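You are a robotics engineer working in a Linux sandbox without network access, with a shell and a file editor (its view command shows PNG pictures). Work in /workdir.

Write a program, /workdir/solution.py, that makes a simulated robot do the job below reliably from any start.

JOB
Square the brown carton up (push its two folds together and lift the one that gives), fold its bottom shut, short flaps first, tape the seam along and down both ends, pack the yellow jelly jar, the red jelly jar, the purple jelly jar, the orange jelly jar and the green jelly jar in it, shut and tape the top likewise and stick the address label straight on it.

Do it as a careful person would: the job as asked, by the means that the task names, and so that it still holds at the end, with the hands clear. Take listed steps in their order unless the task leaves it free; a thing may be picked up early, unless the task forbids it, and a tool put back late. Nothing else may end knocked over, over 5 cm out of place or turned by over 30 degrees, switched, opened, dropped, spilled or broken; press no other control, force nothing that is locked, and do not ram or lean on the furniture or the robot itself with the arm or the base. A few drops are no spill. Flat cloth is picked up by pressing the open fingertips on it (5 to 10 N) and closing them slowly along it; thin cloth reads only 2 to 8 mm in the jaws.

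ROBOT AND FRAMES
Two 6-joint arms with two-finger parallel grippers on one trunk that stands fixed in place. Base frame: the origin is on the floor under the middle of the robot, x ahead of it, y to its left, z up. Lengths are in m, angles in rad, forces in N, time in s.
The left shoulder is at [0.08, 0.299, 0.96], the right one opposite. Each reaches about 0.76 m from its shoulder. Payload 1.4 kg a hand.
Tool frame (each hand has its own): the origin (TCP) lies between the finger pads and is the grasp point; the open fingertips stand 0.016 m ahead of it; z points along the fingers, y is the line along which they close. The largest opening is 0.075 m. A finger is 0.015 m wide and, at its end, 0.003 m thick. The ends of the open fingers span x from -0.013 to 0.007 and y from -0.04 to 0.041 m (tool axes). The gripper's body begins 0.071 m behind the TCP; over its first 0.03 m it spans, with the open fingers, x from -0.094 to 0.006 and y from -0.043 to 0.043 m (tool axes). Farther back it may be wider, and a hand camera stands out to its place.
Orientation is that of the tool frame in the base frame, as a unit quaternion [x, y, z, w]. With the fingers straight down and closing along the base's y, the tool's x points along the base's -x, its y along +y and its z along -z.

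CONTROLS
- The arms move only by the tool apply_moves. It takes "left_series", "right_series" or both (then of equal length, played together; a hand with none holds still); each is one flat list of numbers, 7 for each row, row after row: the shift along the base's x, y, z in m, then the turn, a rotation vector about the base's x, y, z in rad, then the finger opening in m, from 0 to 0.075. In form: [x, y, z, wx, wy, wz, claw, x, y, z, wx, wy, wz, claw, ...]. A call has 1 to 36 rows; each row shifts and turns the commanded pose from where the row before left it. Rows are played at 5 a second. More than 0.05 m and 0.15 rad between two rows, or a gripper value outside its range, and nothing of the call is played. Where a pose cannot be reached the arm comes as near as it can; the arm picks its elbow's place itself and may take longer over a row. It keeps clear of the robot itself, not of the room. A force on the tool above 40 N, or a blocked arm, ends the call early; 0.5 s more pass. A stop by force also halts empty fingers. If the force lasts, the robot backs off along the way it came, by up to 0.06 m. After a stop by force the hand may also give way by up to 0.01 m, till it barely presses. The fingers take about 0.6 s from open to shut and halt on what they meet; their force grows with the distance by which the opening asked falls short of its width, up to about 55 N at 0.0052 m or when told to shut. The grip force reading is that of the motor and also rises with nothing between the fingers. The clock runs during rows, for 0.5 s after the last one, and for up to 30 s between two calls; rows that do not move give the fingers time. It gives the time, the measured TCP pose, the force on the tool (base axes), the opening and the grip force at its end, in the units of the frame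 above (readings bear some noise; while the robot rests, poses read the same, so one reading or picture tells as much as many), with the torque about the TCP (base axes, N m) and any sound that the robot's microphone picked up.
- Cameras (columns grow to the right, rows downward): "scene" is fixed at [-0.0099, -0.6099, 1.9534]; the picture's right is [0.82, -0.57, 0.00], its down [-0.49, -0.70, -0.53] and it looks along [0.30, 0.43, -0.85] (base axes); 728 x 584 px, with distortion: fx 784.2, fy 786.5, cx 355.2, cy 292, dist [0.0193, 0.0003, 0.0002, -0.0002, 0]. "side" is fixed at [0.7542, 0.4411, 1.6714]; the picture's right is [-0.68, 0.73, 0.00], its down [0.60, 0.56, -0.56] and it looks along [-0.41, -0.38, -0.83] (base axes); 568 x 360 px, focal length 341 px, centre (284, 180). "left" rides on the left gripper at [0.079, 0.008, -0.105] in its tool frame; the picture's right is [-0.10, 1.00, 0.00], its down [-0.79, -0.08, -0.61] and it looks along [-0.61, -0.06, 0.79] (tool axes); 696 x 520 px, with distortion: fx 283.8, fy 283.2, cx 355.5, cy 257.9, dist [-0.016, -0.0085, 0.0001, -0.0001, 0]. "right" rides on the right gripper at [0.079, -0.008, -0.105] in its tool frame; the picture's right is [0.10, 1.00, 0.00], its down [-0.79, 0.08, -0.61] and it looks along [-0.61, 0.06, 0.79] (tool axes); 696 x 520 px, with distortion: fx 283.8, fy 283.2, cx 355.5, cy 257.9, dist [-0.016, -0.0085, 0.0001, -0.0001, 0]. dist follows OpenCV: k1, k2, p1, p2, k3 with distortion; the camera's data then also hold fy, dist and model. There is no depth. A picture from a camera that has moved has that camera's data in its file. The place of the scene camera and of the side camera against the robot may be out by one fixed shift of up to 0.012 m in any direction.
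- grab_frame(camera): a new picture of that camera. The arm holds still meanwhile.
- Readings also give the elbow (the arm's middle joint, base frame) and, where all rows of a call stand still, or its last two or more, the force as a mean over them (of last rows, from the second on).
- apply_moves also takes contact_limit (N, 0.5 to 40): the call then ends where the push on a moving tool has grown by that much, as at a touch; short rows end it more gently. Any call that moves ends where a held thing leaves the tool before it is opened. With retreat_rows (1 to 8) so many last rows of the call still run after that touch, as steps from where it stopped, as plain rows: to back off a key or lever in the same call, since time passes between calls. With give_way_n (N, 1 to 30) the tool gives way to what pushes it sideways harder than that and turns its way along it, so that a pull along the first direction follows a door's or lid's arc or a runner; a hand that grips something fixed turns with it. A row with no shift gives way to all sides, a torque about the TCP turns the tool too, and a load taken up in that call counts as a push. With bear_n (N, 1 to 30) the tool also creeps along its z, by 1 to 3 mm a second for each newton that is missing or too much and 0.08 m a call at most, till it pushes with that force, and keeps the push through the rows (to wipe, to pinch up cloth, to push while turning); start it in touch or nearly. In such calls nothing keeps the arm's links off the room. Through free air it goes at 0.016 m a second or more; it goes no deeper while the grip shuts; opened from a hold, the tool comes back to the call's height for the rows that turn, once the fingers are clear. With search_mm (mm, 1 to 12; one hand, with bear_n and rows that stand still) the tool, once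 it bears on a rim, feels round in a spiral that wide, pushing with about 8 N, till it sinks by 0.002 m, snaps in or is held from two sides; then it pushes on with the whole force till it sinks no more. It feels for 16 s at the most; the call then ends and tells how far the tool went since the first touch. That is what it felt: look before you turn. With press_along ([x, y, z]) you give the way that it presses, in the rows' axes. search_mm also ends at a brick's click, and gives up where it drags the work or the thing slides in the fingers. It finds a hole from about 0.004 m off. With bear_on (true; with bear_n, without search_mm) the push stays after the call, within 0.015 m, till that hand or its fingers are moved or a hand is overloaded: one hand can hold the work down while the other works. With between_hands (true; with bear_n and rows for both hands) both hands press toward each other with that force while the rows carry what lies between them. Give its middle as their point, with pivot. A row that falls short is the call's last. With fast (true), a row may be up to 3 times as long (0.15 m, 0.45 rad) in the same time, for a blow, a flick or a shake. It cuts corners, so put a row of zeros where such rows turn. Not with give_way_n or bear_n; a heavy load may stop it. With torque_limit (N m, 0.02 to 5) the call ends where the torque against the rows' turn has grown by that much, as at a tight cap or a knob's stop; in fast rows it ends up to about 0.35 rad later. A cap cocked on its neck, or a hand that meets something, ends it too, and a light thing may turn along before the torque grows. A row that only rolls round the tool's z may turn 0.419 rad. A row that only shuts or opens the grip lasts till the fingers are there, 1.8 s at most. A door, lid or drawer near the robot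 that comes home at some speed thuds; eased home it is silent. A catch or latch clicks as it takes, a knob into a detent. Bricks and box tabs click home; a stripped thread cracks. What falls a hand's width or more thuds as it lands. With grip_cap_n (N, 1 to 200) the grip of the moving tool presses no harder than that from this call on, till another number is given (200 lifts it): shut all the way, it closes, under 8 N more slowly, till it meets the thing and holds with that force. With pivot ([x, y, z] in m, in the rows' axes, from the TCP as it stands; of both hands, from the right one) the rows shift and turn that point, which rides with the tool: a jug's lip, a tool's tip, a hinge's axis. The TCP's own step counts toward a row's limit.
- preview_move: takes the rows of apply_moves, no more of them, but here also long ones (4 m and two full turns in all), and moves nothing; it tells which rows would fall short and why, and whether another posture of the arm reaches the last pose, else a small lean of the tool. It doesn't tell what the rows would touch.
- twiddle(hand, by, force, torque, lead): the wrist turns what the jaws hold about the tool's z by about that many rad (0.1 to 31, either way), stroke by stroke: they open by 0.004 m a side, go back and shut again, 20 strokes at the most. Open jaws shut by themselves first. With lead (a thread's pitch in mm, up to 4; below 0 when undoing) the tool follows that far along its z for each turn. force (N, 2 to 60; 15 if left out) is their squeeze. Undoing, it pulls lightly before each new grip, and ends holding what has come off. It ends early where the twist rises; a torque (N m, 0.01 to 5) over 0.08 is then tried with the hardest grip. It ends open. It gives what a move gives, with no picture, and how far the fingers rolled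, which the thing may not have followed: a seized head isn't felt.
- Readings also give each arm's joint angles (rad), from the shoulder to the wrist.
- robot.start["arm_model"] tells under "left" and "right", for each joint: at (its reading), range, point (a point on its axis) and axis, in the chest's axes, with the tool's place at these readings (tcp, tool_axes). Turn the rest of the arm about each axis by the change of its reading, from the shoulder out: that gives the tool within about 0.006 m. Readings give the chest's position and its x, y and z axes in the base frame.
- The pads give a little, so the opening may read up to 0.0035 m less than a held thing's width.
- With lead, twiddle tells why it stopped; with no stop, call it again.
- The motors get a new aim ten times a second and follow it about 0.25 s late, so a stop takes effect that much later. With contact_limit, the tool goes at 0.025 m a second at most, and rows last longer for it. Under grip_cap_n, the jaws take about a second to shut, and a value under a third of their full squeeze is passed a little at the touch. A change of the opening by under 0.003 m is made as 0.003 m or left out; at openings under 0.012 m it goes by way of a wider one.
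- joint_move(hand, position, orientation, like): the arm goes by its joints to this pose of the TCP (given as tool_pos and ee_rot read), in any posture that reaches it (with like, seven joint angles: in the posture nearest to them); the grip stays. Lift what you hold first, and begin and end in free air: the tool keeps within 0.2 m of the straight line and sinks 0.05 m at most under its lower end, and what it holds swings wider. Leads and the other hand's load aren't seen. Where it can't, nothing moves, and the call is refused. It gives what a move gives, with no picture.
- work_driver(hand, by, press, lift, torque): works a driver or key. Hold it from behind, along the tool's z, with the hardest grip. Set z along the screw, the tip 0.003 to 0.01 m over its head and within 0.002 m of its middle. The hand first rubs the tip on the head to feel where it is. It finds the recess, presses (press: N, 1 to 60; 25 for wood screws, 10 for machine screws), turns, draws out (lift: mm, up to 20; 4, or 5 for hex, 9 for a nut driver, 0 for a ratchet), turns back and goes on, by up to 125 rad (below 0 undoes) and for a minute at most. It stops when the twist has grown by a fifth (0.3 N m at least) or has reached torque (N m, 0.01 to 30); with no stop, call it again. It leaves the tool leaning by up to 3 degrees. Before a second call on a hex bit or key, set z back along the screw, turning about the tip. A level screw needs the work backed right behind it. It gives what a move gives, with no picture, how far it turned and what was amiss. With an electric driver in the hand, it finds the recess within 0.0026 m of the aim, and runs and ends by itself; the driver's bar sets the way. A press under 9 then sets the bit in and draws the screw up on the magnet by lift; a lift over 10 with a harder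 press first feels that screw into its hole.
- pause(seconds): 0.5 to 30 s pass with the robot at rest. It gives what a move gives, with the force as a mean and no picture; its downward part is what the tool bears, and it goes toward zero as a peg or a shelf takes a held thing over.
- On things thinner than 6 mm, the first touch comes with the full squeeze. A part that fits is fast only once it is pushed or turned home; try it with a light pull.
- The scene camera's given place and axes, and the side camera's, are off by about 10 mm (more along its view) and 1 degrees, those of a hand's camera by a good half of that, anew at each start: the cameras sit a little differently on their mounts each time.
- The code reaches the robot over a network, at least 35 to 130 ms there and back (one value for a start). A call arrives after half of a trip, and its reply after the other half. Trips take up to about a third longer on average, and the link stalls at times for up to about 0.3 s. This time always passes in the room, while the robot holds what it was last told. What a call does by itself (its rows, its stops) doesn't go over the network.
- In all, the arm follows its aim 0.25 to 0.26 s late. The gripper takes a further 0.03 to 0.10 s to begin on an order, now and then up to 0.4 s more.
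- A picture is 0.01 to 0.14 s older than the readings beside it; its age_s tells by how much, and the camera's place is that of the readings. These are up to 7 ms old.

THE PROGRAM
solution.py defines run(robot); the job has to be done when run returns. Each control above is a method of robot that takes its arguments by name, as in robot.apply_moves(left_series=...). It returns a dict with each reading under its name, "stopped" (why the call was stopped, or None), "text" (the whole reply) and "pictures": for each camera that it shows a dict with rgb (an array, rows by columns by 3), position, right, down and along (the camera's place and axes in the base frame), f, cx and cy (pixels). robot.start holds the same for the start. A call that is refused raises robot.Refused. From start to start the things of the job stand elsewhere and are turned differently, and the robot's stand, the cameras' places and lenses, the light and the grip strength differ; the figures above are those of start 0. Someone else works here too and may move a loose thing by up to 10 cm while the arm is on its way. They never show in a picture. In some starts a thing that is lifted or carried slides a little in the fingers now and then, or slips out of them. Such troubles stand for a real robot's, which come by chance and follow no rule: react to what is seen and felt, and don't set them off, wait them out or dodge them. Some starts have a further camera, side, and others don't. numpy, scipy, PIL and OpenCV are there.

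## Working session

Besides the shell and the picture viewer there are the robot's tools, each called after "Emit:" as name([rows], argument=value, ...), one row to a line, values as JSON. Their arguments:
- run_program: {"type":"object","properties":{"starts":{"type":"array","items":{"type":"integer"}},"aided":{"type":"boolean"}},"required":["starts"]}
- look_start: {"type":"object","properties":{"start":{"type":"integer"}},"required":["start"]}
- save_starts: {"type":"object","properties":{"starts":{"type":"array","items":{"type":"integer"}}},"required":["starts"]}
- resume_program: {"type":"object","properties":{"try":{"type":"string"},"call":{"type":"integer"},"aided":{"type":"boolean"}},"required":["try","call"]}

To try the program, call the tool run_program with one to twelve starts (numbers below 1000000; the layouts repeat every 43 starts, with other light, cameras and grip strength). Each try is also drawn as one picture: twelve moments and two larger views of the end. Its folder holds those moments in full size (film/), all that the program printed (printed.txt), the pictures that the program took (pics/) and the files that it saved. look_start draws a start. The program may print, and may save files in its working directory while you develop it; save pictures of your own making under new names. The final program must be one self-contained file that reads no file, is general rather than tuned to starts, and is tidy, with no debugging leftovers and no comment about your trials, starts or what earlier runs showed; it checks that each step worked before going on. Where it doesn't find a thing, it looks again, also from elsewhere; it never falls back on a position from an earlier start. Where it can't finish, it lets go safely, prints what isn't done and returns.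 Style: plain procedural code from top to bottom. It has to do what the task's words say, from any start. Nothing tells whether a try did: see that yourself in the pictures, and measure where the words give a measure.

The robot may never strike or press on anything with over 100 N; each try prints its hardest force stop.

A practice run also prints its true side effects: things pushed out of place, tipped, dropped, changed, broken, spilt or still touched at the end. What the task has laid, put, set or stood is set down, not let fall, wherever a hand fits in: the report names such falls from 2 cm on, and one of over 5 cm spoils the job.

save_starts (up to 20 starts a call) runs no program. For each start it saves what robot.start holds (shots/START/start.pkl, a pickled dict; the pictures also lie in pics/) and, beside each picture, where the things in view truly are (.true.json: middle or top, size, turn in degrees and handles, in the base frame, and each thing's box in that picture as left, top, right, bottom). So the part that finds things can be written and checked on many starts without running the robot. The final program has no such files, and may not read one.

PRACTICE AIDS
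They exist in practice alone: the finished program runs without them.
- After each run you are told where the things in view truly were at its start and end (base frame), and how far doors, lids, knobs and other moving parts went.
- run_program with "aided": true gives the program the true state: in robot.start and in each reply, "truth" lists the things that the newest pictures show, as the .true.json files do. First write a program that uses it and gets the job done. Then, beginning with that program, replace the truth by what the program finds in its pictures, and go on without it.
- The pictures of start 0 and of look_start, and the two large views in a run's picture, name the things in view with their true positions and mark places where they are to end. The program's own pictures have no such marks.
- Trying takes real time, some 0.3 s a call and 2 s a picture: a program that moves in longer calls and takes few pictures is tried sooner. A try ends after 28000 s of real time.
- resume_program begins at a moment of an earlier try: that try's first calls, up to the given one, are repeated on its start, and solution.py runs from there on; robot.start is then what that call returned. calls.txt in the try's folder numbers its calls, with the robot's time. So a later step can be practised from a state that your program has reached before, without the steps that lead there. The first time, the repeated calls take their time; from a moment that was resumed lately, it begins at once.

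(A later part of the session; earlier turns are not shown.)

```bash
cd /workdir && cat dev/lib.py && cat solution.py
```

```text
# dev harness: production parts + logging, resume, cached calibration
import glob,os,json,pickle,sys,hashlib,time
for _f in sorted(glob.glob('/workdir/src/*.py')): exec(compile(open(_f).read(),_f,'exec'))
from PIL import Image
np.set_printoptions(precision=3,suppress=True,linewidth=200)
L,R_=LEFT,RIGHT
class D: n=0; hist={}; tag=''; quiet=False
def log(*a):
    with open('log.txt','a') as f: print(*a,file=f)
def truth(name): return [t for t in S.reply.get('truth',[]) if t['name']==name]
def tsum():
    o=[]
    for t in S.reply.get('truth',[]):
        n=t['name']
        if n=='brown carton': o.append(f"C{t['centre']} y{t['yaw']:.0f} t{t['tilt']}".replace(', ',' '))
        elif 'now' in t: o.append(''.join(w[0] for w in n.split()[2:4])+f":{t['now']:.0f}")
    return ' '.join(sorted(o))
def snap():
    D.hist[D.n]=pickle.dumps({k:v for k,v in vars(S).items() if k not in('robot','reply','views')})
    with open('hist.pkl','ab') as f: pickle.dump((D.n,D.hist[D.n]),f)
_call,_play,_look,_anchor=call,play,look,anchor
def call(name,**a):
    snap(); r=_call(name,**a); D.n+=1
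    if name=='grab_frame':
        p=r['pictures'][a['camera']]; os.makedirs('my',exist_ok=True); Image.fromarray(p['rgb']).save(f"my/{D.n:03d}_{a['camera']}.png")
    return r
def show(hs,tag=''):
    r=S.reply; out=f"#{D.n} [{r['time_s']:.0f}] {tag} "
    for h in hs:
        p,R=where(h); c,Rc=S.aim[h][:2]
        out+=f"{h[0].upper()}{p} e{((p-c)*1000).round().astype(int)} r{np.degrees(np.linalg.norm(rotvec(R@Rc.T))):.0f} F{np.round(force(h)).astype(int)} o{opening(h)*1000:.0f} g{r[h+'_gripper_force']:.0f} "
    if r['stopped']: out+=' STOP '+str(r['stopped'])[:80]
    for k in r:
        if 'reach' in k or 'sound' in k or 'hear' in k: out+=f' {k[:24]}:{str(r[k])[:90]}'
    log(' '.join(out.split()).replace('[ ','['),tsum())
def play(rows,**kw):
    for h,v in rows.items():
        m=min(v,key=lambda w:reserve(h,*w[:2]))
        if reserve(h,*m[:2])<0: log('  !reserve',h,round(reserve(h,*m[:2]),2),motor_angles(h,*m[:2])[0].round(2))
        if reserve(h,*m[:2])<-0.08: raise Trouble('reach')
    r=_play(rows,**kw)
    pickle.dump((D.n,S.command,{k:v for k,v in S.reply.items() if k!='pictures'}),open('replies.pkl','ab'))
    if not D.quiet or r or any('reach' in k for k in S.reply): show(rows,sys._getframe(2).f_code.co_name[:6] if sys._getframe(2).f_code.co_name not in('move','run') else '')
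    return r
def look(hand,picture=None):
    v=_look(hand,picture)
    if picture is None: pickle.dump({k:x for k,x in v.items() if k!='rgb'},open(f"my/{D.n:03d}_{hand}.pkl",'wb'))
    return v
def grab(c):
    if c in HANDS: return look(c)
    p=call('grab_frame',camera=c)['pictures'][c]; pickle.dump({k:x for k,x in p.items() if k!='rgb'},open(f"my/{D.n:03d}_{c}.pkl",'wb')); return p
def init(robot,src=None,n=None,fresh=False):
    begin(robot); D.n=0; D.hist={}
    if src:
        src=glob.glob(f'/workdir/runs/{src}*')[0]; f=open(src+'/hist.pkl','rb')
        try:
            while 1: k,v=pickle.load(f); D.hist[k]=v
        except EOFError: pass
        with open('hist.pkl','wb') as g:
            for k in D.hist:
                if k<n: pickle.dump((k,D.hist[k]),g)
        vars(S).update(pickle.loads(D.hist[n])); S.aim={h:(*a[:3],np.r_[a[3],0,0,0][:6]) for h,a in S.aim.items()}; D.n=n; S.views=pickle.load(open(S.cache,'rb'))[3]; return
    key=hashlib.md5(repr([robot.start['left_tool_pos'],robot.start['right_tool_pos'],robot.start['pictures']['left']['f']]).encode()).hexdigest()[:8]
    os.makedirs('/workdir/cache',exist_ok=True); S.cache=f'/workdir/cache/{key}.pkl'; log(os.getcwd(),key)
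    if os.path.exists(S.cache) and not fresh:
        S.errors,S.doubt,S.points,S.views=pickle.load(open(S.cache,'rb')); S.aim={h:(*where(h),WIDE,NO_PUSH) for h in HANDS}
    else:
        D.quiet=True; S.views=calibrate(); D.quiet=False; pickle.dump((S.errors,S.doubt,S.points,S.views),open(S.cache,'wb'))
        for h in HANDS: log(h,np.degrees(S.errors[h][:6]).round(2),(S.errors[h][6:9]*1000).round(1),np.degrees(S.errors[h][9:]).round(2),len(S.points))
def tip(p,R,off=(0,0,0.016)): return np.array(p)-R@np.array(off)
T=0.7345
def main(f):
    def run(robot):
        try: f(robot)
        except BaseException:
            import traceback; log(traceback.format_exc()[-900:])
        finally: snap()
    return run
def gun_axes(d,n,phi):
    c,s=np.cos(rad(phi)),np.sin(rad(phi)); h=d*c+n*s; u=n*c-d*s
    return np.column_stack([-h,u,np.cross(n,d)])
def azv(az): return vec(np.cos(rad(az)),np.sin(rad(az)),0)
def gpose(p,G,push=np.zeros(3)):
    P,R=p+G@S.grip[0],G@S.grip[1]
    w=np.r_[push,np.cross(p-(P+R@TIP),push)]
    return P,R,0.0,w
def gwhere():
    P,R=where(R_); G=R@S.grip[1].T; return P-G@S.grip[0],G
def tgun():
    t=truth('red tape gun'); return t and (t[0]['centre'],t[0]['yaw'],t[0]['tilt'],t[0].get('handles'))
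def camto(h,c,target,up=-15,claw=0.075,do=True):
    v=S.views[0 if h==L else 1]; m,A=v['mount']; c=np.array(c)
    z=unit(np.array(target)-c); best=None
    for a in range(0,360,10):
        x=unit(np.cross(z,[np.cos(rad(a)),np.sin(rad(a)),0.01])); 
        for x in (x,np.cross(z,x)):
            C=np.column_stack([x,np.cross(z,x),z])@rot_x(rad(up)); R=C@A.T; p=c-R@m
            s=min(reserve(h,p,R),0.2)-abs(rotvec(R@S.aim[h][1].T)).sum()*0.02
            if (p+R@TIP)[2]>0.78 and (best is None or s>best[0]): best=(s,p,R)
    if do: go(h,best[1],best[2],claw)
    return best
def glog(tag=''):
    p,G=gwhere(); log('  gun',tag,p,'ga',G[:,0].round(2),'F',force(R_).round(1),'M',S.reply['right_torque'],tgun())
def cf(u,w,z): return S.c+S.A@vec(u,w,z)
def cR(heading,tilt,roll=0,lean=0): return S.A@rot_z(rad(90+heading))@rot_x(rad(lean))@pointing(0,tilt,roll)
def tp(h,u,w,z,R,claw=None,push=None): return pose(h,cf(u,w,z)-R@TIP,R,claw,push)
def flap(h,which,b,r,along,R,f=4.0,claw=None,off=0.006):
    "which: 'l','r' (short), 'f','b' (long); b angle; r from hinge; along = coordinate along the hinge"
    n={'l':-EX,'r':EX,'f':-EY,'b':EY}[which]; half=0.11 if which in 'lr' else 0.075; z0=-0.004 if which in 'lr' else 0
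    a=rad(b); out=n*np.cos(a)+EZ*np.sin(a); d=EZ*np.cos(a)-n*np.sin(a)
    p=n*half+EZ*z0+d*r+out*off+(EY if which in 'lr' else EX)*along
    return tp(h,*p,R,claw,-S.A@out*f)
def inf(h): p,R=where(h); return (S.A.T@(p+R@TIP-S.c))
def retruth():
    t=truth('brown carton')[0]; A=rot_z(rad(t['yaw'])); c=vec(*t['centre'])+A@vec(0,0.0768,0); log('  frame',S.A.T@(c-S.c)*[1,1,0],t['yaw']); S.c=vec(c[0],c[1],S.c[2]); S.A=A
def flap(h,which,b,r,along,R,f=3.0,claw=None,off=0.006,fr=0.0,shift=(0,0,0)):
    n={'l':-EX,'r':EX,'f':-EY,'b':EY}[which]; half=0.11 if which in 'lr' else 0.075; z0=-0.004 if which in 'lr' else 0
    a=rad(b); out=n*np.cos(a)+EZ*np.sin(a); d=EZ*np.cos(a)-n*np.sin(a)
    p=n*half+EZ*z0+d*r+out*off+(EY if which in 'lr' else EX)*along+vec(*shift)
    return tp(h,*p,R,claw,-S.A@(out*f+d*fr))
def t2m(p): return rot_z(rad(2.1))@vec(*p)+vec(0.0095,-0.002,-0.0055)
def retruth():
    t=truth('brown carton')[0]; A=rot_z(rad(t['yaw']+2.1)); c=t2m(t['centre'])+A@vec(0.003,0.0768,0); log('  frame',S.A.T@(c-S.c)*[1,1,0],t['yaw']); S.c=vec(c[0],c[1],S.c[2]); S.A=A
def tp(h,u,w,z,R,claw=None,push=NO_PUSH): return pose(h,cf(u,w,z)-R@TIP,R,claw,push)
def cv(*a): return S.A@vec(*a)
def both(): log('   L',inf(L),'R',inf(R_))
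def fold(h,which,angles,r,along,R,f,brace=None,fr=2.0,fmax=12,shift=(0,0,0)):
    n={'l':-EX,'r':EX,'f':-EY,'b':EY}[which]
    for b in angles:
        off=0.006+max(0,0.007*(1-b/40)); out=S.A@(n*np.cos(rad(b))+EZ*np.sin(rad(b)))
        w=flap(h,which,b,r,along,R,f=f,fr=fr*np.cos(rad(b)),off=off,shift=shift); paths={h:[w]}
        if brace: paths.update(brace(w))
        move_both(paths,speed=0.04); lag=(where(h)[0]-w[0])@out; f=np.clip(f+200*lag,1,fmax); log('    lag',round(lag*1000),'f',round(f,1))
    return f
def about(w,point,spin,push=NO_PUSH,claw=None):
    Q=turn(spin); return point+Q@(w[0]-point),Q@w[1],w[2] if claw is None else claw,np.r_[push,0,0,0][:6]
def firm(*hands,gain=0.7,lim=0.2):
    for h in hands:
        miss=inverse(h,*S.aim[h][:2])[0]-inverse(h,*where(h))[0]; S.trim[h]=np.clip(S.trim[h]+gain*miss,-lim*vec(.2,.2,.2,1,1,1),lim*vec(.2,.2,.2,1,1,1))
def straddle(h,u,wn,z,o,R,push=NO_PUSH):
    "pose with the near (-w) fingertip's inner edge at (u,wn,z)"
    y=R[:,1]*np.sign(R[:,1]@S.A[:,1])
    return pose(h,cf(u,wn,z)+y*o/2-R@TIP,R,o,np.r_[push,0,0,0][:6])
def arc(b,r=0.06,off=0.004):
    a=rad(b); return -0.075+r*np.sin(a)-off*np.cos(a), r*np.cos(a)+off*np.sin(a)
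def miss(h): p,R=where(h); return S.aim[h][0]+S.aim[h][1]@TIP-p-R@TIP
def follow(goals,within=0.004,tries=3,speed=0.04,gain=0.7):
    move_both({h:[w] for h,w in goals.items()},speed=speed)
    for _ in range(tries):
        off=[h for h in goals if np.linalg.norm(miss(h))>within]
        if not off: break
        firm(*off,gain=gain,lim=0.25); move_both({h:[S.aim[h]] for h in off})
def roof(U,o=0.075,steps=((0.042,7,12),(0.035,5,14),(0.025,4,15),(0.015,3,16),(0.005,3,16),(0.004,3,15))):
    for z,t,f in steps:
        zm=inf(L)[2]; o=min(o,2*(0.075-np.sqrt(max(0.05**2-(zm-0.004)**2,0))))
        move(L,tp(L,U,0,z,cR(0,t,-90),o,cv(0,0,-f)),speed=0.04)
def getgun(tilt=25):
    R=pointing(7,tilt,0); p=vec(0.4449,-0.3149,T+0.033)
    move(R_,*swing(R_,pose(R_,p-R[:,2]*0.1,R,0.05,NO_PUSH)))
    go(R_,p,speed=0.1); settle(R_); go(R_,claw=0.0); move(R_,pose(R_),pose(R_))
    P,R=where(R_); G=rot_z(rad(7)); c=vec(0.6532,-0.3208,T+0.03); S.grip=(G.T@(P-c),G.T@R)
    S.load[R_]=(3.7,S.grip[1].T@(vec(-0.115,0.04,0)-S.grip[0])); S.trim[R_]=np.zeros(6)
    shift(R_,vec(0,0,0.1),speed=0.1)
def gcf(tag=''):
    p,G=gwhere(); log('  roller',tag,S.A.T@(p-S.c),'ga',(S.A.T@G[:,0]).round(2),'gn',(S.A.T@G[:,2]).round(2),'F',(S.A.T@force(R_)).round(1))
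def gmove(pts,speed=0.04):
    "pts: (u,z,phi_top,push(u,z))"
    u=S.A[:,0]
    return move(R_,*[gpose(cf(p[0],0,p[1]),gun_axes(-u,EZ,p[2]),cv(p[3][0],0,p[3][1]) if len(p)>3 else np.zeros(3)) for p in pts],speed=speed)
def gres(u,z,phi): return round(reserve(R_,*gpose(cf(u,0,z),gun_axes(-S.A[:,0],EZ,phi))[:2]),2)
def gst(n,d,tag=''):
    p,G=gwhere(); q=S.A.T@(p-S.c); h=-G[:,0]
    log(D.n,tag,q,'phi',round(np.degrees(np.arctan2(h@n,h@d))),'skew',round(np.degrees(G[:,2]@n),1),'F',(S.A.T@force(R_)).round(0),S.reply.get('heard',''))
    return 'heard' in S.reply
import sys; sys.path.insert(0,'/workdir/dev')
from lib import *
@main
def run(robot):
    init(robot,'075',147); D.quiet=True
    u,w=S.A[:,0],S.A[:,1]
    gp=lambda x,y,z,phi,f=0: gpose(cf(x,y,z),gun_axes(EZ,u,phi),-f*u)
    move(R_,gp(0.14,0,0.0,38),gp(0.12,0.0,0.035,40),speed=0.04); gst(u,EZ)
    grab('scene')
    move(R_,gp(0.07,0,0.05,42),speed=0.04); gst(u,EZ)
    grab('scene')
```

```bash
cd /workdir && cat src/a_base.py src/b_motion.py
```

```text
from types import SimpleNamespace

import cv2
import numpy as np
from scipy import ndimage
from scipy.linalg import block_diag
from scipy.optimize import least_squares
from scipy.sparse import coo_matrix
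from scipy.sparse.csgraph import connected_components
from scipy.spatial.transform import Rotation

LEFT, RIGHT = "left", "right"
HANDS = (LEFT, RIGHT)
SIDE = {LEFT: 1.0, RIGHT: -1.0}
EX, EY, EZ = np.eye(3)
rad = np.radians


# ---------------------------------------------------------------- small geometry

def vec(*values):
    return np.array(values, float)


def unit(v):
    return np.asarray(v, float) / np.linalg.norm(v)


def turn(rotvec):
    return Rotation.from_rotvec(rotvec).as_matrix()


def rotvec(R):
    return Rotation.from_matrix(R).as_rotvec()


def rot_x(a):
    c, s = np.cos(a), np.sin(a)
    return np.array([[1, 0, 0], [0, c, -s], [0, s, c]])


def rot_y(a):
    c, s = np.cos(a), np.sin(a)
    return np.array([[c, 0, s], [0, 1, 0], [-s, 0, c]])


def rot_z(a):
    c, s = np.cos(a), np.sin(a)
    return np.array([[c, -s, 0], [s, c, 0], [0, 0, 1]])


def tool_axes(z, x):
    """Tool orientation with the fingers along z and the camera's side toward x."""
    z = unit(z)
    x = unit(np.asarray(x, float) - z * np.dot(x, z))
    return np.column_stack([x, np.cross(z, x), z])


def pointing(yaw=0.0, tilt=0.0, roll=0.0):
    """Fingers down, tilted outward along the heading yaw, then rolled (degrees)."""
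    return rot_z(rad(yaw)) @ rot_y(-rad(tilt)) @ np.diag([-1.0, 1.0, -1.0]) @ rot_z(-rad(roll))


# ---------------------------------------------------------------- arm kinematics
# Joints: base yaw, shoulder, elbow, wrist pitch, wrist yaw, roll.

ARM_BASE = {LEFT: vec(0.06, 0.3, 0.96), RIGHT: vec(0.06, -0.3, 0.96)}
SHOULDER, UPPER_ARM, FOREARM, WRIST = 0.02, 0.264, vec(0.245, 0, 0.06), 0.074
WRIST_TO_TCP = vec(0.044, 0, 0.1663)
TOOL_AT_ZERO = rot_y(np.pi / 2)
JOINT_LOW = vec(-2.5, -1.536, 0.035, -1.536, -1.536, -2.059)
JOINT_HIGH = vec(2.5, 2.059, 3.054, 1.536, 1.536, 2.059)
BACKLASH = rad([0.135, 0, 0, 0, 0.03, 0.035])
STIFFNESS = vec(80, 80, 80, 10, 10, 10)
FLEX = rad([0.03, 0.03, 0.025, 0.25, 0.65, 0.3])
WIDE, TIP, NO_PUSH, NO_LOAD = 0.075, vec(0, 0, 0.016), np.zeros(6), (0.0, np.zeros(3))


def forward(hand, q):
    A = rot_z(q[0])
    p = ARM_BASE[hand] + A[:, 0] * SHOULDER
    A = A @ rot_y(q[1])
    p = p + A[:, 2] * UPPER_ARM
    A = A @ rot_y(q[2] - np.pi / 2)
    p = p + A @ FOREARM
    A = A @ rot_y(q[3])
    R = A @ rot_z(q[4]) @ rot_x(q[5]) @ TOOL_AT_ZERO
    return p + A[:, 0] * WRIST + R @ WRIST_TO_TCP, R


def inverse(hand, p, R):
    """Joint angles for a pose, and by how much the arm could still stretch."""
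    w = p - R @ WRIST_TO_TCP - ARM_BASE[hand]
    yaw = np.arctan2(w[1], w[0])
    M = rot_z(-yaw) @ R @ TOOL_AT_ZERO.T
    side = np.arcsin(np.clip(M[1, 0], -1, 1))
    pitch = (np.arctan2(-M[2, 0], M[0, 0]) + np.pi / 2) % (2 * np.pi) - np.pi / 2
    N = (rot_y(pitch) @ rot_z(side)).T @ M
    out = np.hypot(w[0], w[1]) - WRIST * np.cos(pitch) - SHOULDER
    up = w[2] + WRIST * np.sin(pitch)
    a, b, d = UPPER_ARM, np.linalg.norm(FOREARM), np.hypot(out, up)
    shoulder = np.pi / 2 - np.arctan2(up, out) - np.arccos(np.clip((a * a + d * d - b * b) / (2 * a * d), -1, 1))
    elbow = np.arccos(np.clip((d * d - a * a - b * b) / (2 * a * b), -1, 1)) + np.arctan2(FOREARM[2], FOREARM[0])
    q = vec(yaw, shoulder, elbow, pitch - shoulder - elbow + np.pi / 2, side, np.arctan2(N[2, 1], N[1, 1]))
    return q, a + b - d


def joint_readings(hand, reply):
    j, s = reply[hand + "_joint angles"], SIDE[hand]
    return vec(-s * j[0], j[1], j[3], j[4], s * (j[5] - np.pi / 2), -s * j[6])


def sag(q):
    """How far the links hang behind their motors under the arm's own weight."""
    forearm = q[1] + q[2] - np.pi / 2
    pitch = forearm + q[3]
    on_yaw = -0.48 * np.sin(pitch) * np.sin(q[4])
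    on_pitch = np.cos(pitch) * (1.14 + 0.48 * np.cos(q[4]))
    on_elbow = on_pitch + 20.3 * (rot_y(forearm) @ FOREARM)[0]
    on_shoulder = on_elbow + 8.5 * np.sin(q[1])
    return rad([0, 0.3 + 0.03 * on_shoulder, 0.15 + 0.025 * on_elbow, 0.25 * on_pitch + 0.15 * np.tanh(on_pitch / 0.03),
                0.65 * on_yaw + 0.06 * np.tanh(on_yaw / 0.03), 0])


# ---------------------------------------------------------------- cameras

def lens(picture):
    K = np.array([[picture["f"], 0, picture["cx"]], [0, picture.get("fy", picture["f"]), picture["cy"]], [0, 0, 1]])
    return K, np.array(picture.get("dist", np.zeros(5)), float)


def camera_axes(picture):
    return Rotation.from_matrix(np.column_stack([picture["right"], picture["down"], picture["along"]])).as_matrix()


def normalised(picture, pixels):
    K, dist = lens(picture)
    xy = cv2.undistortPoints(np.asarray(pixels, float).reshape(-1, 1, 2), K, dist).reshape(-1, 2)
    return np.column_stack([xy, np.ones(len(xy))])


def features(picture):
    grey = cv2.createCLAHE(2.0, (6, 6)).apply(cv2.cvtColor(picture["rgb"], cv2.COLOR_RGB2GRAY))
    mask = np.full(grey.shape, 255, np.uint8)
    fingers = np.array([[-105, -55], [-55, -55], [-60, 100], [50, 100], [45, -55], [95, -55],
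                        [235, 110], [205, 400], [-235, 400], [-255, 110]])
    cv2.fillPoly(mask, [(fingers * picture["f"] / 284 + [picture["cx"], picture["cy"]]).astype(np.int32)], 0)
    points, descriptors = cv2.SIFT_create(1800, contrastThreshold=0.02).detectAndCompute(grey, mask)
    if len(points) < 10:
        return np.zeros((0, 3)), np.zeros((0, 128), np.float32)
    return normalised(picture, [k.pt for k in points]), np.sqrt(descriptors / descriptors.sum(1, keepdims=True))


def matches(a, b):
    """Index pairs of the features that two pictures share and that fit one rigid motion."""
    if min(len(a[0]), len(b[0])) < 10:
        return []
    likeness = a[1] @ b[1].T
    rows, best = np.arange(len(likeness)), likeness.argmax(1)
    mutual = likeness.argmax(0)[best] == rows
    first = likeness[rows, best].copy()
    likeness[rows, best] = 0
    keep = np.flatnonzero(mutual & (1 - first < 0.6 * (1 - likeness.max(1))))
    if len(keep) < 15:
        return []
    _, fits = cv2.findEssentialMat(a[0][keep, :2], b[0][best[keep], :2], np.eye(3), cv2.RANSAC, 0.999, 0.003, 400)
    if fits is None or fits.sum() < 12:
        return []
    return [(k, best[k]) for k in keep[fits[:, 0] > 0]]


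def tracks(views):
    """For each feature seen in several views: its ray in each view, and which views show it."""
    found = [features(v) for v in views]
    first = np.cumsum([0] + [len(f[0]) for f in found])
    links = np.array([(first[i] + a, first[j] + b) for i in range(len(views)) for j in range(i)
                      for a, b in matches(found[i], found[j])], int).reshape(-1, 2)
    count, track = connected_components(coo_matrix((np.ones(len(links)), links.T), (first[-1], first[-1])), False)
    view = np.repeat(np.arange(len(views)), np.diff(first))
    rays, seen = np.ones((count, len(views), 3)), np.zeros((count, len(views)), int)
    rays[track, view] = np.vstack([f[0] for f in found])
    np.add.at(seen, (track, view), 1)
    keep = (seen.max(1) == 1) & (seen.sum(1) >= 2)
    return rays[keep], seen[keep] > 0


def hand_camera_pose(view, errors):
    """True place and axes of a hand's camera, given that arm's twelve errors."""
    q = view["joints"]
    p, R = forward(view["hand"], q + sag(q) + view["slack"] + errors[:6])
    return p + R @ (view["mount"][0] + errors[6:9]), R @ turn(errors[9:12]) @ view["mount"][1]


def solve_errors(views):
    """Bundle adjustment: the joint offsets and camera mounts under which all shared features line up."""
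    n = len(views)
    rays, seen = tracks(views)
    spread = np.r_[np.tile(np.r_[rad([2, 0.2, 0.2, 4, 4, 3]), [0.004] * 3, rad([0.5] * 3)], 2),
                   np.tile([0.0003] * 3 + [0.001] * 3, n)]

    def poses(x):
        out = [hand_camera_pose(v, x[:12] if v["hand"] == LEFT else x[12:24]) for v in views]
        own = x[24:].reshape(n, 6)
        return np.array([c for c, _ in out]) + own[:, :3], turn(own[:, 3:]) @ np.array([A for _, A in out])

    x = np.zeros(len(spread))
    for step, scale in enumerate(np.repeat([20, 8, 3, 1.5, 1.0, 0.7, 0.7], 4)):
        place, axes = poses(x)
        if step <= 16 and step % 4 == 0:
            d = np.einsum("nij,pnj->pni", axes, rays / np.linalg.norm(rays, axis=2, keepdims=True))
            across = (np.eye(3) - d[..., None] * d[..., None, :]) * seen[..., None, None]
            points = np.linalg.solve(across.sum(1) + 1e-9 * np.eye(3), (across @ place[..., None]).sum(1))[..., 0]
        offset = points[:, None] - place
        local = np.einsum("nji,pnj->pni", axes, offset)
        depth = np.maximum(local[..., 2:], 0.05)
        miss = 284 * (local[..., :2] / depth - rays[..., :2])
        size = np.linalg.norm(miss, axis=2)
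        ahead = ~(seen & (local[..., 2] < 0.08)).any(1, keepdims=True)
        w = seen * ahead / np.hypot(scale, size)
        by_point = 284 * (w[..., None] / depth)[..., None] * (
            axes.transpose(0, 2, 1)[:, :2] - (local[..., :2] / depth)[..., None] * axes[:, None, :, 2])
        by_pose = np.concatenate([-by_point, np.cross(by_point, offset[:, :, None])], 3)
        miss *= w[..., None]
        slack = np.linalg.inv(np.einsum("pnki,pnkj->pij", by_point, by_point) + 0.25 * np.eye(3))
        shared = np.einsum("pnki,pnkj->pnij", by_pose, by_point).reshape(len(rays), 6 * n, 3)
        pull = np.einsum("pnki,pnk->pi", by_point, miss)
        H = block_diag(*np.einsum("pnki,pnkj->nij", by_pose, by_pose)) - np.tensordot(shared @ slack, shared, ([0, 2], [0, 2]))
        g = np.einsum("pnki,pnk->ni", by_pose, miss).ravel() - np.einsum("pai,pi->a", shared @ slack, pull)
        chain = np.eye(6 * n, len(x), 24)
        for k in range(24):
            p, A = poses(x + 1e-5 * (np.arange(len(x)) == k))
            chain[:, k] = np.column_stack([p - place, rotvec(A @ axes.transpose(0, 2, 1))]).ravel() / 1e-5
        H = chain.T @ H @ chain + np.diag(spread ** -2)
        dx = -np.linalg.solve(H, chain.T @ g + x / spread ** 2)
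        x += dx
        points -= np.einsum("pij,pj->pi", slack, pull + np.einsum("pai,a->pi", shared, chain @ dx))
    fits = seen & ahead & (size < 1.0)
    return {LEFT: x[:12], RIGHT: x[12:24]}, np.linalg.inv(H)[:24, :24], points[fits.sum(1) >= 3]


# ---------------------------------------------------------------- moving the arms
# Poses are given as they truly are; the arm's errors are taken out on the way to the robot.

S = SimpleNamespace()


class Trouble(Exception):
    """A step did not work."""


def begin(robot):
    S.robot, S.reply = robot, robot.start
    S.errors = {h: np.zeros(12) for h in HANDS}
    S.joints = {h: joint_readings(h, S.reply) for h in HANDS}
    S.slack = {h: np.zeros(6) for h in HANDS}
    S.trim = {h: np.zeros(6) for h in HANDS}
    S.load = {h: NO_LOAD for h in HANDS}
    S.aim = {h: (None, None, WIDE, NO_PUSH) for h in HANDS}
    S.command = {h: read_pose(h) for h in HANDS}
    S.aim = {h: (*where(h), min(opening(h), WIDE), NO_PUSH) for h in HANDS}


def call(name, **arguments):
    reply = getattr(S.robot, name)(**arguments)
    S.reply = {**S.reply, **reply} if name == "grab_frame" else reply
    for h in HANDS:
        q = joint_readings(h, S.reply)
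        S.slack[h] = np.clip(S.slack[h] - (q - S.joints[h]), -BACKLASH, BACKLASH)
        S.joints[h] = q
    return reply


def read_pose(hand):
    return np.array(S.reply[hand + "_tool_pos"]), Rotation.from_quat(S.reply[hand + "_ee_rot"]).as_matrix()


def where(hand):
    q = S.joints[hand]
    return forward(hand, q + sag(q) + S.slack[hand] + S.errors[hand][:6] - FLEX * torques(hand, q, S.aim[hand][3]))


def opening(hand):
    return S.reply[hand + "_opening"]


def force(hand):
    return np.array(S.reply.get(hand + "_mean force", S.reply[hand + "_ft_force"]))


def motor_angles(hand, p, R):
    q, stretch = inverse(hand, p, R)
    return q - sag(q) - S.errors[hand][:6], stretch


def reserve(hand, p, R):
    """Least distance of any joint from its limit at this pose; below zero it is out of reach."""
    q, stretch = motor_angles(hand, p, R)
    return min((q - JOINT_LOW).min(), (JOINT_HIGH - q).min(), 8 * stretch)


def jacobian(hand, q):
    """Motion of the fingertips and turn of the hand per joint."""
    p, R = forward(hand, q)
    moved = [forward(hand, q + 1e-5 * d) for d in np.eye(6)]
    return np.column_stack([np.r_[p1 - p + (R1 - R) @ TIP, rotvec(R1 @ R.T)] for p1, R1 in moved]) / 1e-5


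def torques(hand, q, push):
    """What the joints exert to push with the fingertips and to bear the hand's load."""
    weight, middle = S.load[hand]
    lever = forward(hand, q)[1] @ (middle - TIP)
    return jacobian(hand, q).T @ (push + weight * np.r_[EZ, np.cross(lever, EZ)])


def command_for(hand, p, R, push):
    """The pose to command so that the soft arm rests at p, R while it exerts push."""
    q = motor_angles(hand, p, R)[0]
    if push.any() or S.load[hand][0]:
        q = q + torques(hand, q, push) * (1 / STIFFNESS + FLEX)
    return forward(hand, np.clip(q + S.trim[hand], JOINT_LOW, JOINT_HIGH))


def pose(hand, p=None, R=None, claw=None, push=None):
    """A waypoint; what is left out stays as the hand is aimed now."""
    if push is not None and len(push) == 3:
        push = np.r_[push, 0, 0, 0]
    return tuple(old if new is None else new for old, new in zip(S.aim[hand], (p, R, claw, push)))


def blend(a, b, share):
    return a[0] + share * (b[0] - a[0]), turn(share * rotvec(b[1] @ a[1].T)) @ a[1]


def between(a, b, share):
    return *blend(a, b, share), b[2], a[3] + share * (b[3] - a[3])


def rows_along(paths, speed):
    """Rows for hands that pass their waypoints together, at speed m/s."""
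    rows, last = {h: [] for h in paths}, {h: S.aim[h] for h in paths}
    for k in range(max(map(len, paths.values()))):
        goal = {h: path[min(k, len(path) - 1)] for h, path in paths.items()}
        count = max(max(np.linalg.norm(goal[h][0] - last[h][0]) / (speed / 5), np.linalg.norm(goal[h][3] - last[h][3]) / 3,
                        np.linalg.norm(rotvec(goal[h][1] @ last[h][1].T)) / min(0.13, 0.05 + speed / 2)) for h in paths)
        count = max(1, int(np.ceil(count - 1e-6)))
        for h in paths:
            rows[h] += [between(last[h], goal[h], (i + 1) / count) for i in range(count)]
        last = goal
    return rows


def swing(hand, goal, start=None):
    """Waypoints that take the arm to a pose by turning each joint evenly."""
    q0, q1 = (inverse(hand, *w[:2])[0] for w in (start or S.aim[hand], goal))
    return [(*forward(hand, q), *goal[2:]) for q in np.linspace(q0, q1, 1 + max(1, int(abs(q1 - q0).max() / 0.25)))[1:]]


def play(rows, **options):
    """Plays the rows and tells why they were stopped, or None."""
    for first in range(0, len(next(iter(rows.values()))), 36):
        series, commands = {}, {}
        for h in rows:
            commands[h], numbers = [S.command[h]], []
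            for p, R, claw, push in rows[h][first:first + 36]:
                (p0, R0), (p1, R1) = commands[h][-1], command_for(h, p, R, push)
                share = 1 / max(1, np.linalg.norm(p1 - p0) / 0.049, np.linalg.norm(rotvec(R1 @ R0.T)) / 0.148)
                shift, spin = share * (p1 - p0), share * rotvec(R1 @ R0.T)
                commands[h].append((p0 + shift, turn(spin) @ R0))
                numbers += [*shift, *spin, np.clip(claw, 0, WIDE)]
            series[h + "_series"] = [float(v) for v in numbers]
        stopped = call("apply_moves", **series, **options)["stopped"]
        for h in rows:
            aims = [S.aim[h]] + rows[h][first:first + 36]
            S.command[h], S.aim[h] = commands[h][-1], aims[-1]
            if stopped:
                places = np.array([c[0] for c in commands[h]])
                along = np.linspace(0, len(places) - 1.001, 20 * len(places))
                fine = np.column_stack([np.interp(along, np.arange(len(places)), column) for column in places.T])
                k, share = divmod(along[np.linalg.norm(fine - read_pose(h)[0], axis=1).argmin()], 1)
                S.command[h] = blend(commands[h][int(k)], commands[h][int(k) + 1], share)
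                S.aim[h] = between(aims[int(k)], aims[int(k) + 1], share)
        if stopped:
            return stopped
    return None


def move_both(paths, speed=0.2, **options):
    return play(rows_along(paths, speed), **options)


def move(hand, *path, speed=0.2, **options):
    return move_both({hand: path}, speed, **options)


def go(hand, p=None, R=None, claw=None, push=None, speed=0.2, **options):
    return move(hand, pose(hand, p, R, claw, push), speed=speed, **options)


def shift(hand, by, speed=0.2, **options):
    return go(hand, S.aim[hand][0] + by, speed=speed, **options)


def settle(*hands, within=0.0015):
    """Nudges the motors until friction no longer keeps the hands off their aims."""
    for _ in range(4):
        off = [h for h in hands if np.linalg.norm(where(h)[0] - S.aim[h][0]) > within]
        if not off:
            return
        for h in off:
            miss = inverse(h, *S.aim[h][:2])[0] - inverse(h, *where(h))[0]
            S.trim[h] = np.clip(S.trim[h] + 0.8 * miss, -0.08, 0.08)
        move_both({h: [S.aim[h]] * 2 for h in off})


def anchor(hand):
    """In free air: makes the robot's commanded pose known again."""
    S.trim[hand] = np.zeros(6)
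    S.command[hand] = p, R = command_for(hand, *S.aim[hand][:2], S.aim[hand][3])
    call("joint_move", hand=hand, position=p.tolist(), orientation=Rotation.from_matrix(R).as_quat().tolist())


def look(hand, picture=None):
    """A picture of a hand's camera with what is needed to place it."""
    view = dict(picture or call("grab_frame", camera=hand)["pictures"][hand])
    p, R = forward(hand, S.joints[hand])
    view.update(hand=hand, joints=S.joints[hand], slack=S.slack[hand],
                mount=(R.T @ (view["position"] - p), R.T @ camera_axes(view)))
    return place_view(view)


def place_view(view):
    view["place"], view["axes"] = hand_camera_pose(view, S.errors[view["hand"]])
    return view


# x, y, z of the left hand, its tilt outward, its lean and its roll; the right hand mirrors them.
SURVEY = [(0.29, 0.42, 1.00, -8, 0, -35), (0.29, 0.44, 0.95, 25, -15, 10), (0.43, 0.34, 1.04, 30, -15, -50),
          (0.35, 0.24, 0.95, 35, -35, -90), (0.39, 0.15, 0.97, 10, -30, -70), (0.47, 0.20, 1.02, 27, -5, 80),
          (0.37, 0.27, 0.93, 25, -10, 70), (0.24, 0.23, 0.95, 50, 25, 80), (0.30, 0.22, 1.02, 5, 10, 0)]


def survey_pose(hand, x, y, z, tilt, lean, roll):
    s = SIDE[hand]
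    R = rot_z(np.arctan2(s * (y - 0.3), x - 0.06)) @ rot_y(-rad(tilt)) @ rot_x(rad(s * lean)) @ pointing() @ rot_z(rad(s * roll))
    return vec(x, s * y, z), R, WIDE, NO_PUSH


def calibrate():
    """Looks over the table from many sides and learns the arms' errors from the pictures."""
    views = [look(h, S.robot.start["pictures"][h]) for h in HANDS]
    for entry in SURVEY:
        move_both({h: [survey_pose(h, *entry)] * 2 for h in HANDS})
        views += [look(h) for h in HANDS]
    S.errors, S.doubt, S.points = solve_errors(views)
    S.aim = {h: (*where(h), WIDE, NO_PUSH) for h in HANDS}
    return [place_view(v) for v in views]
```

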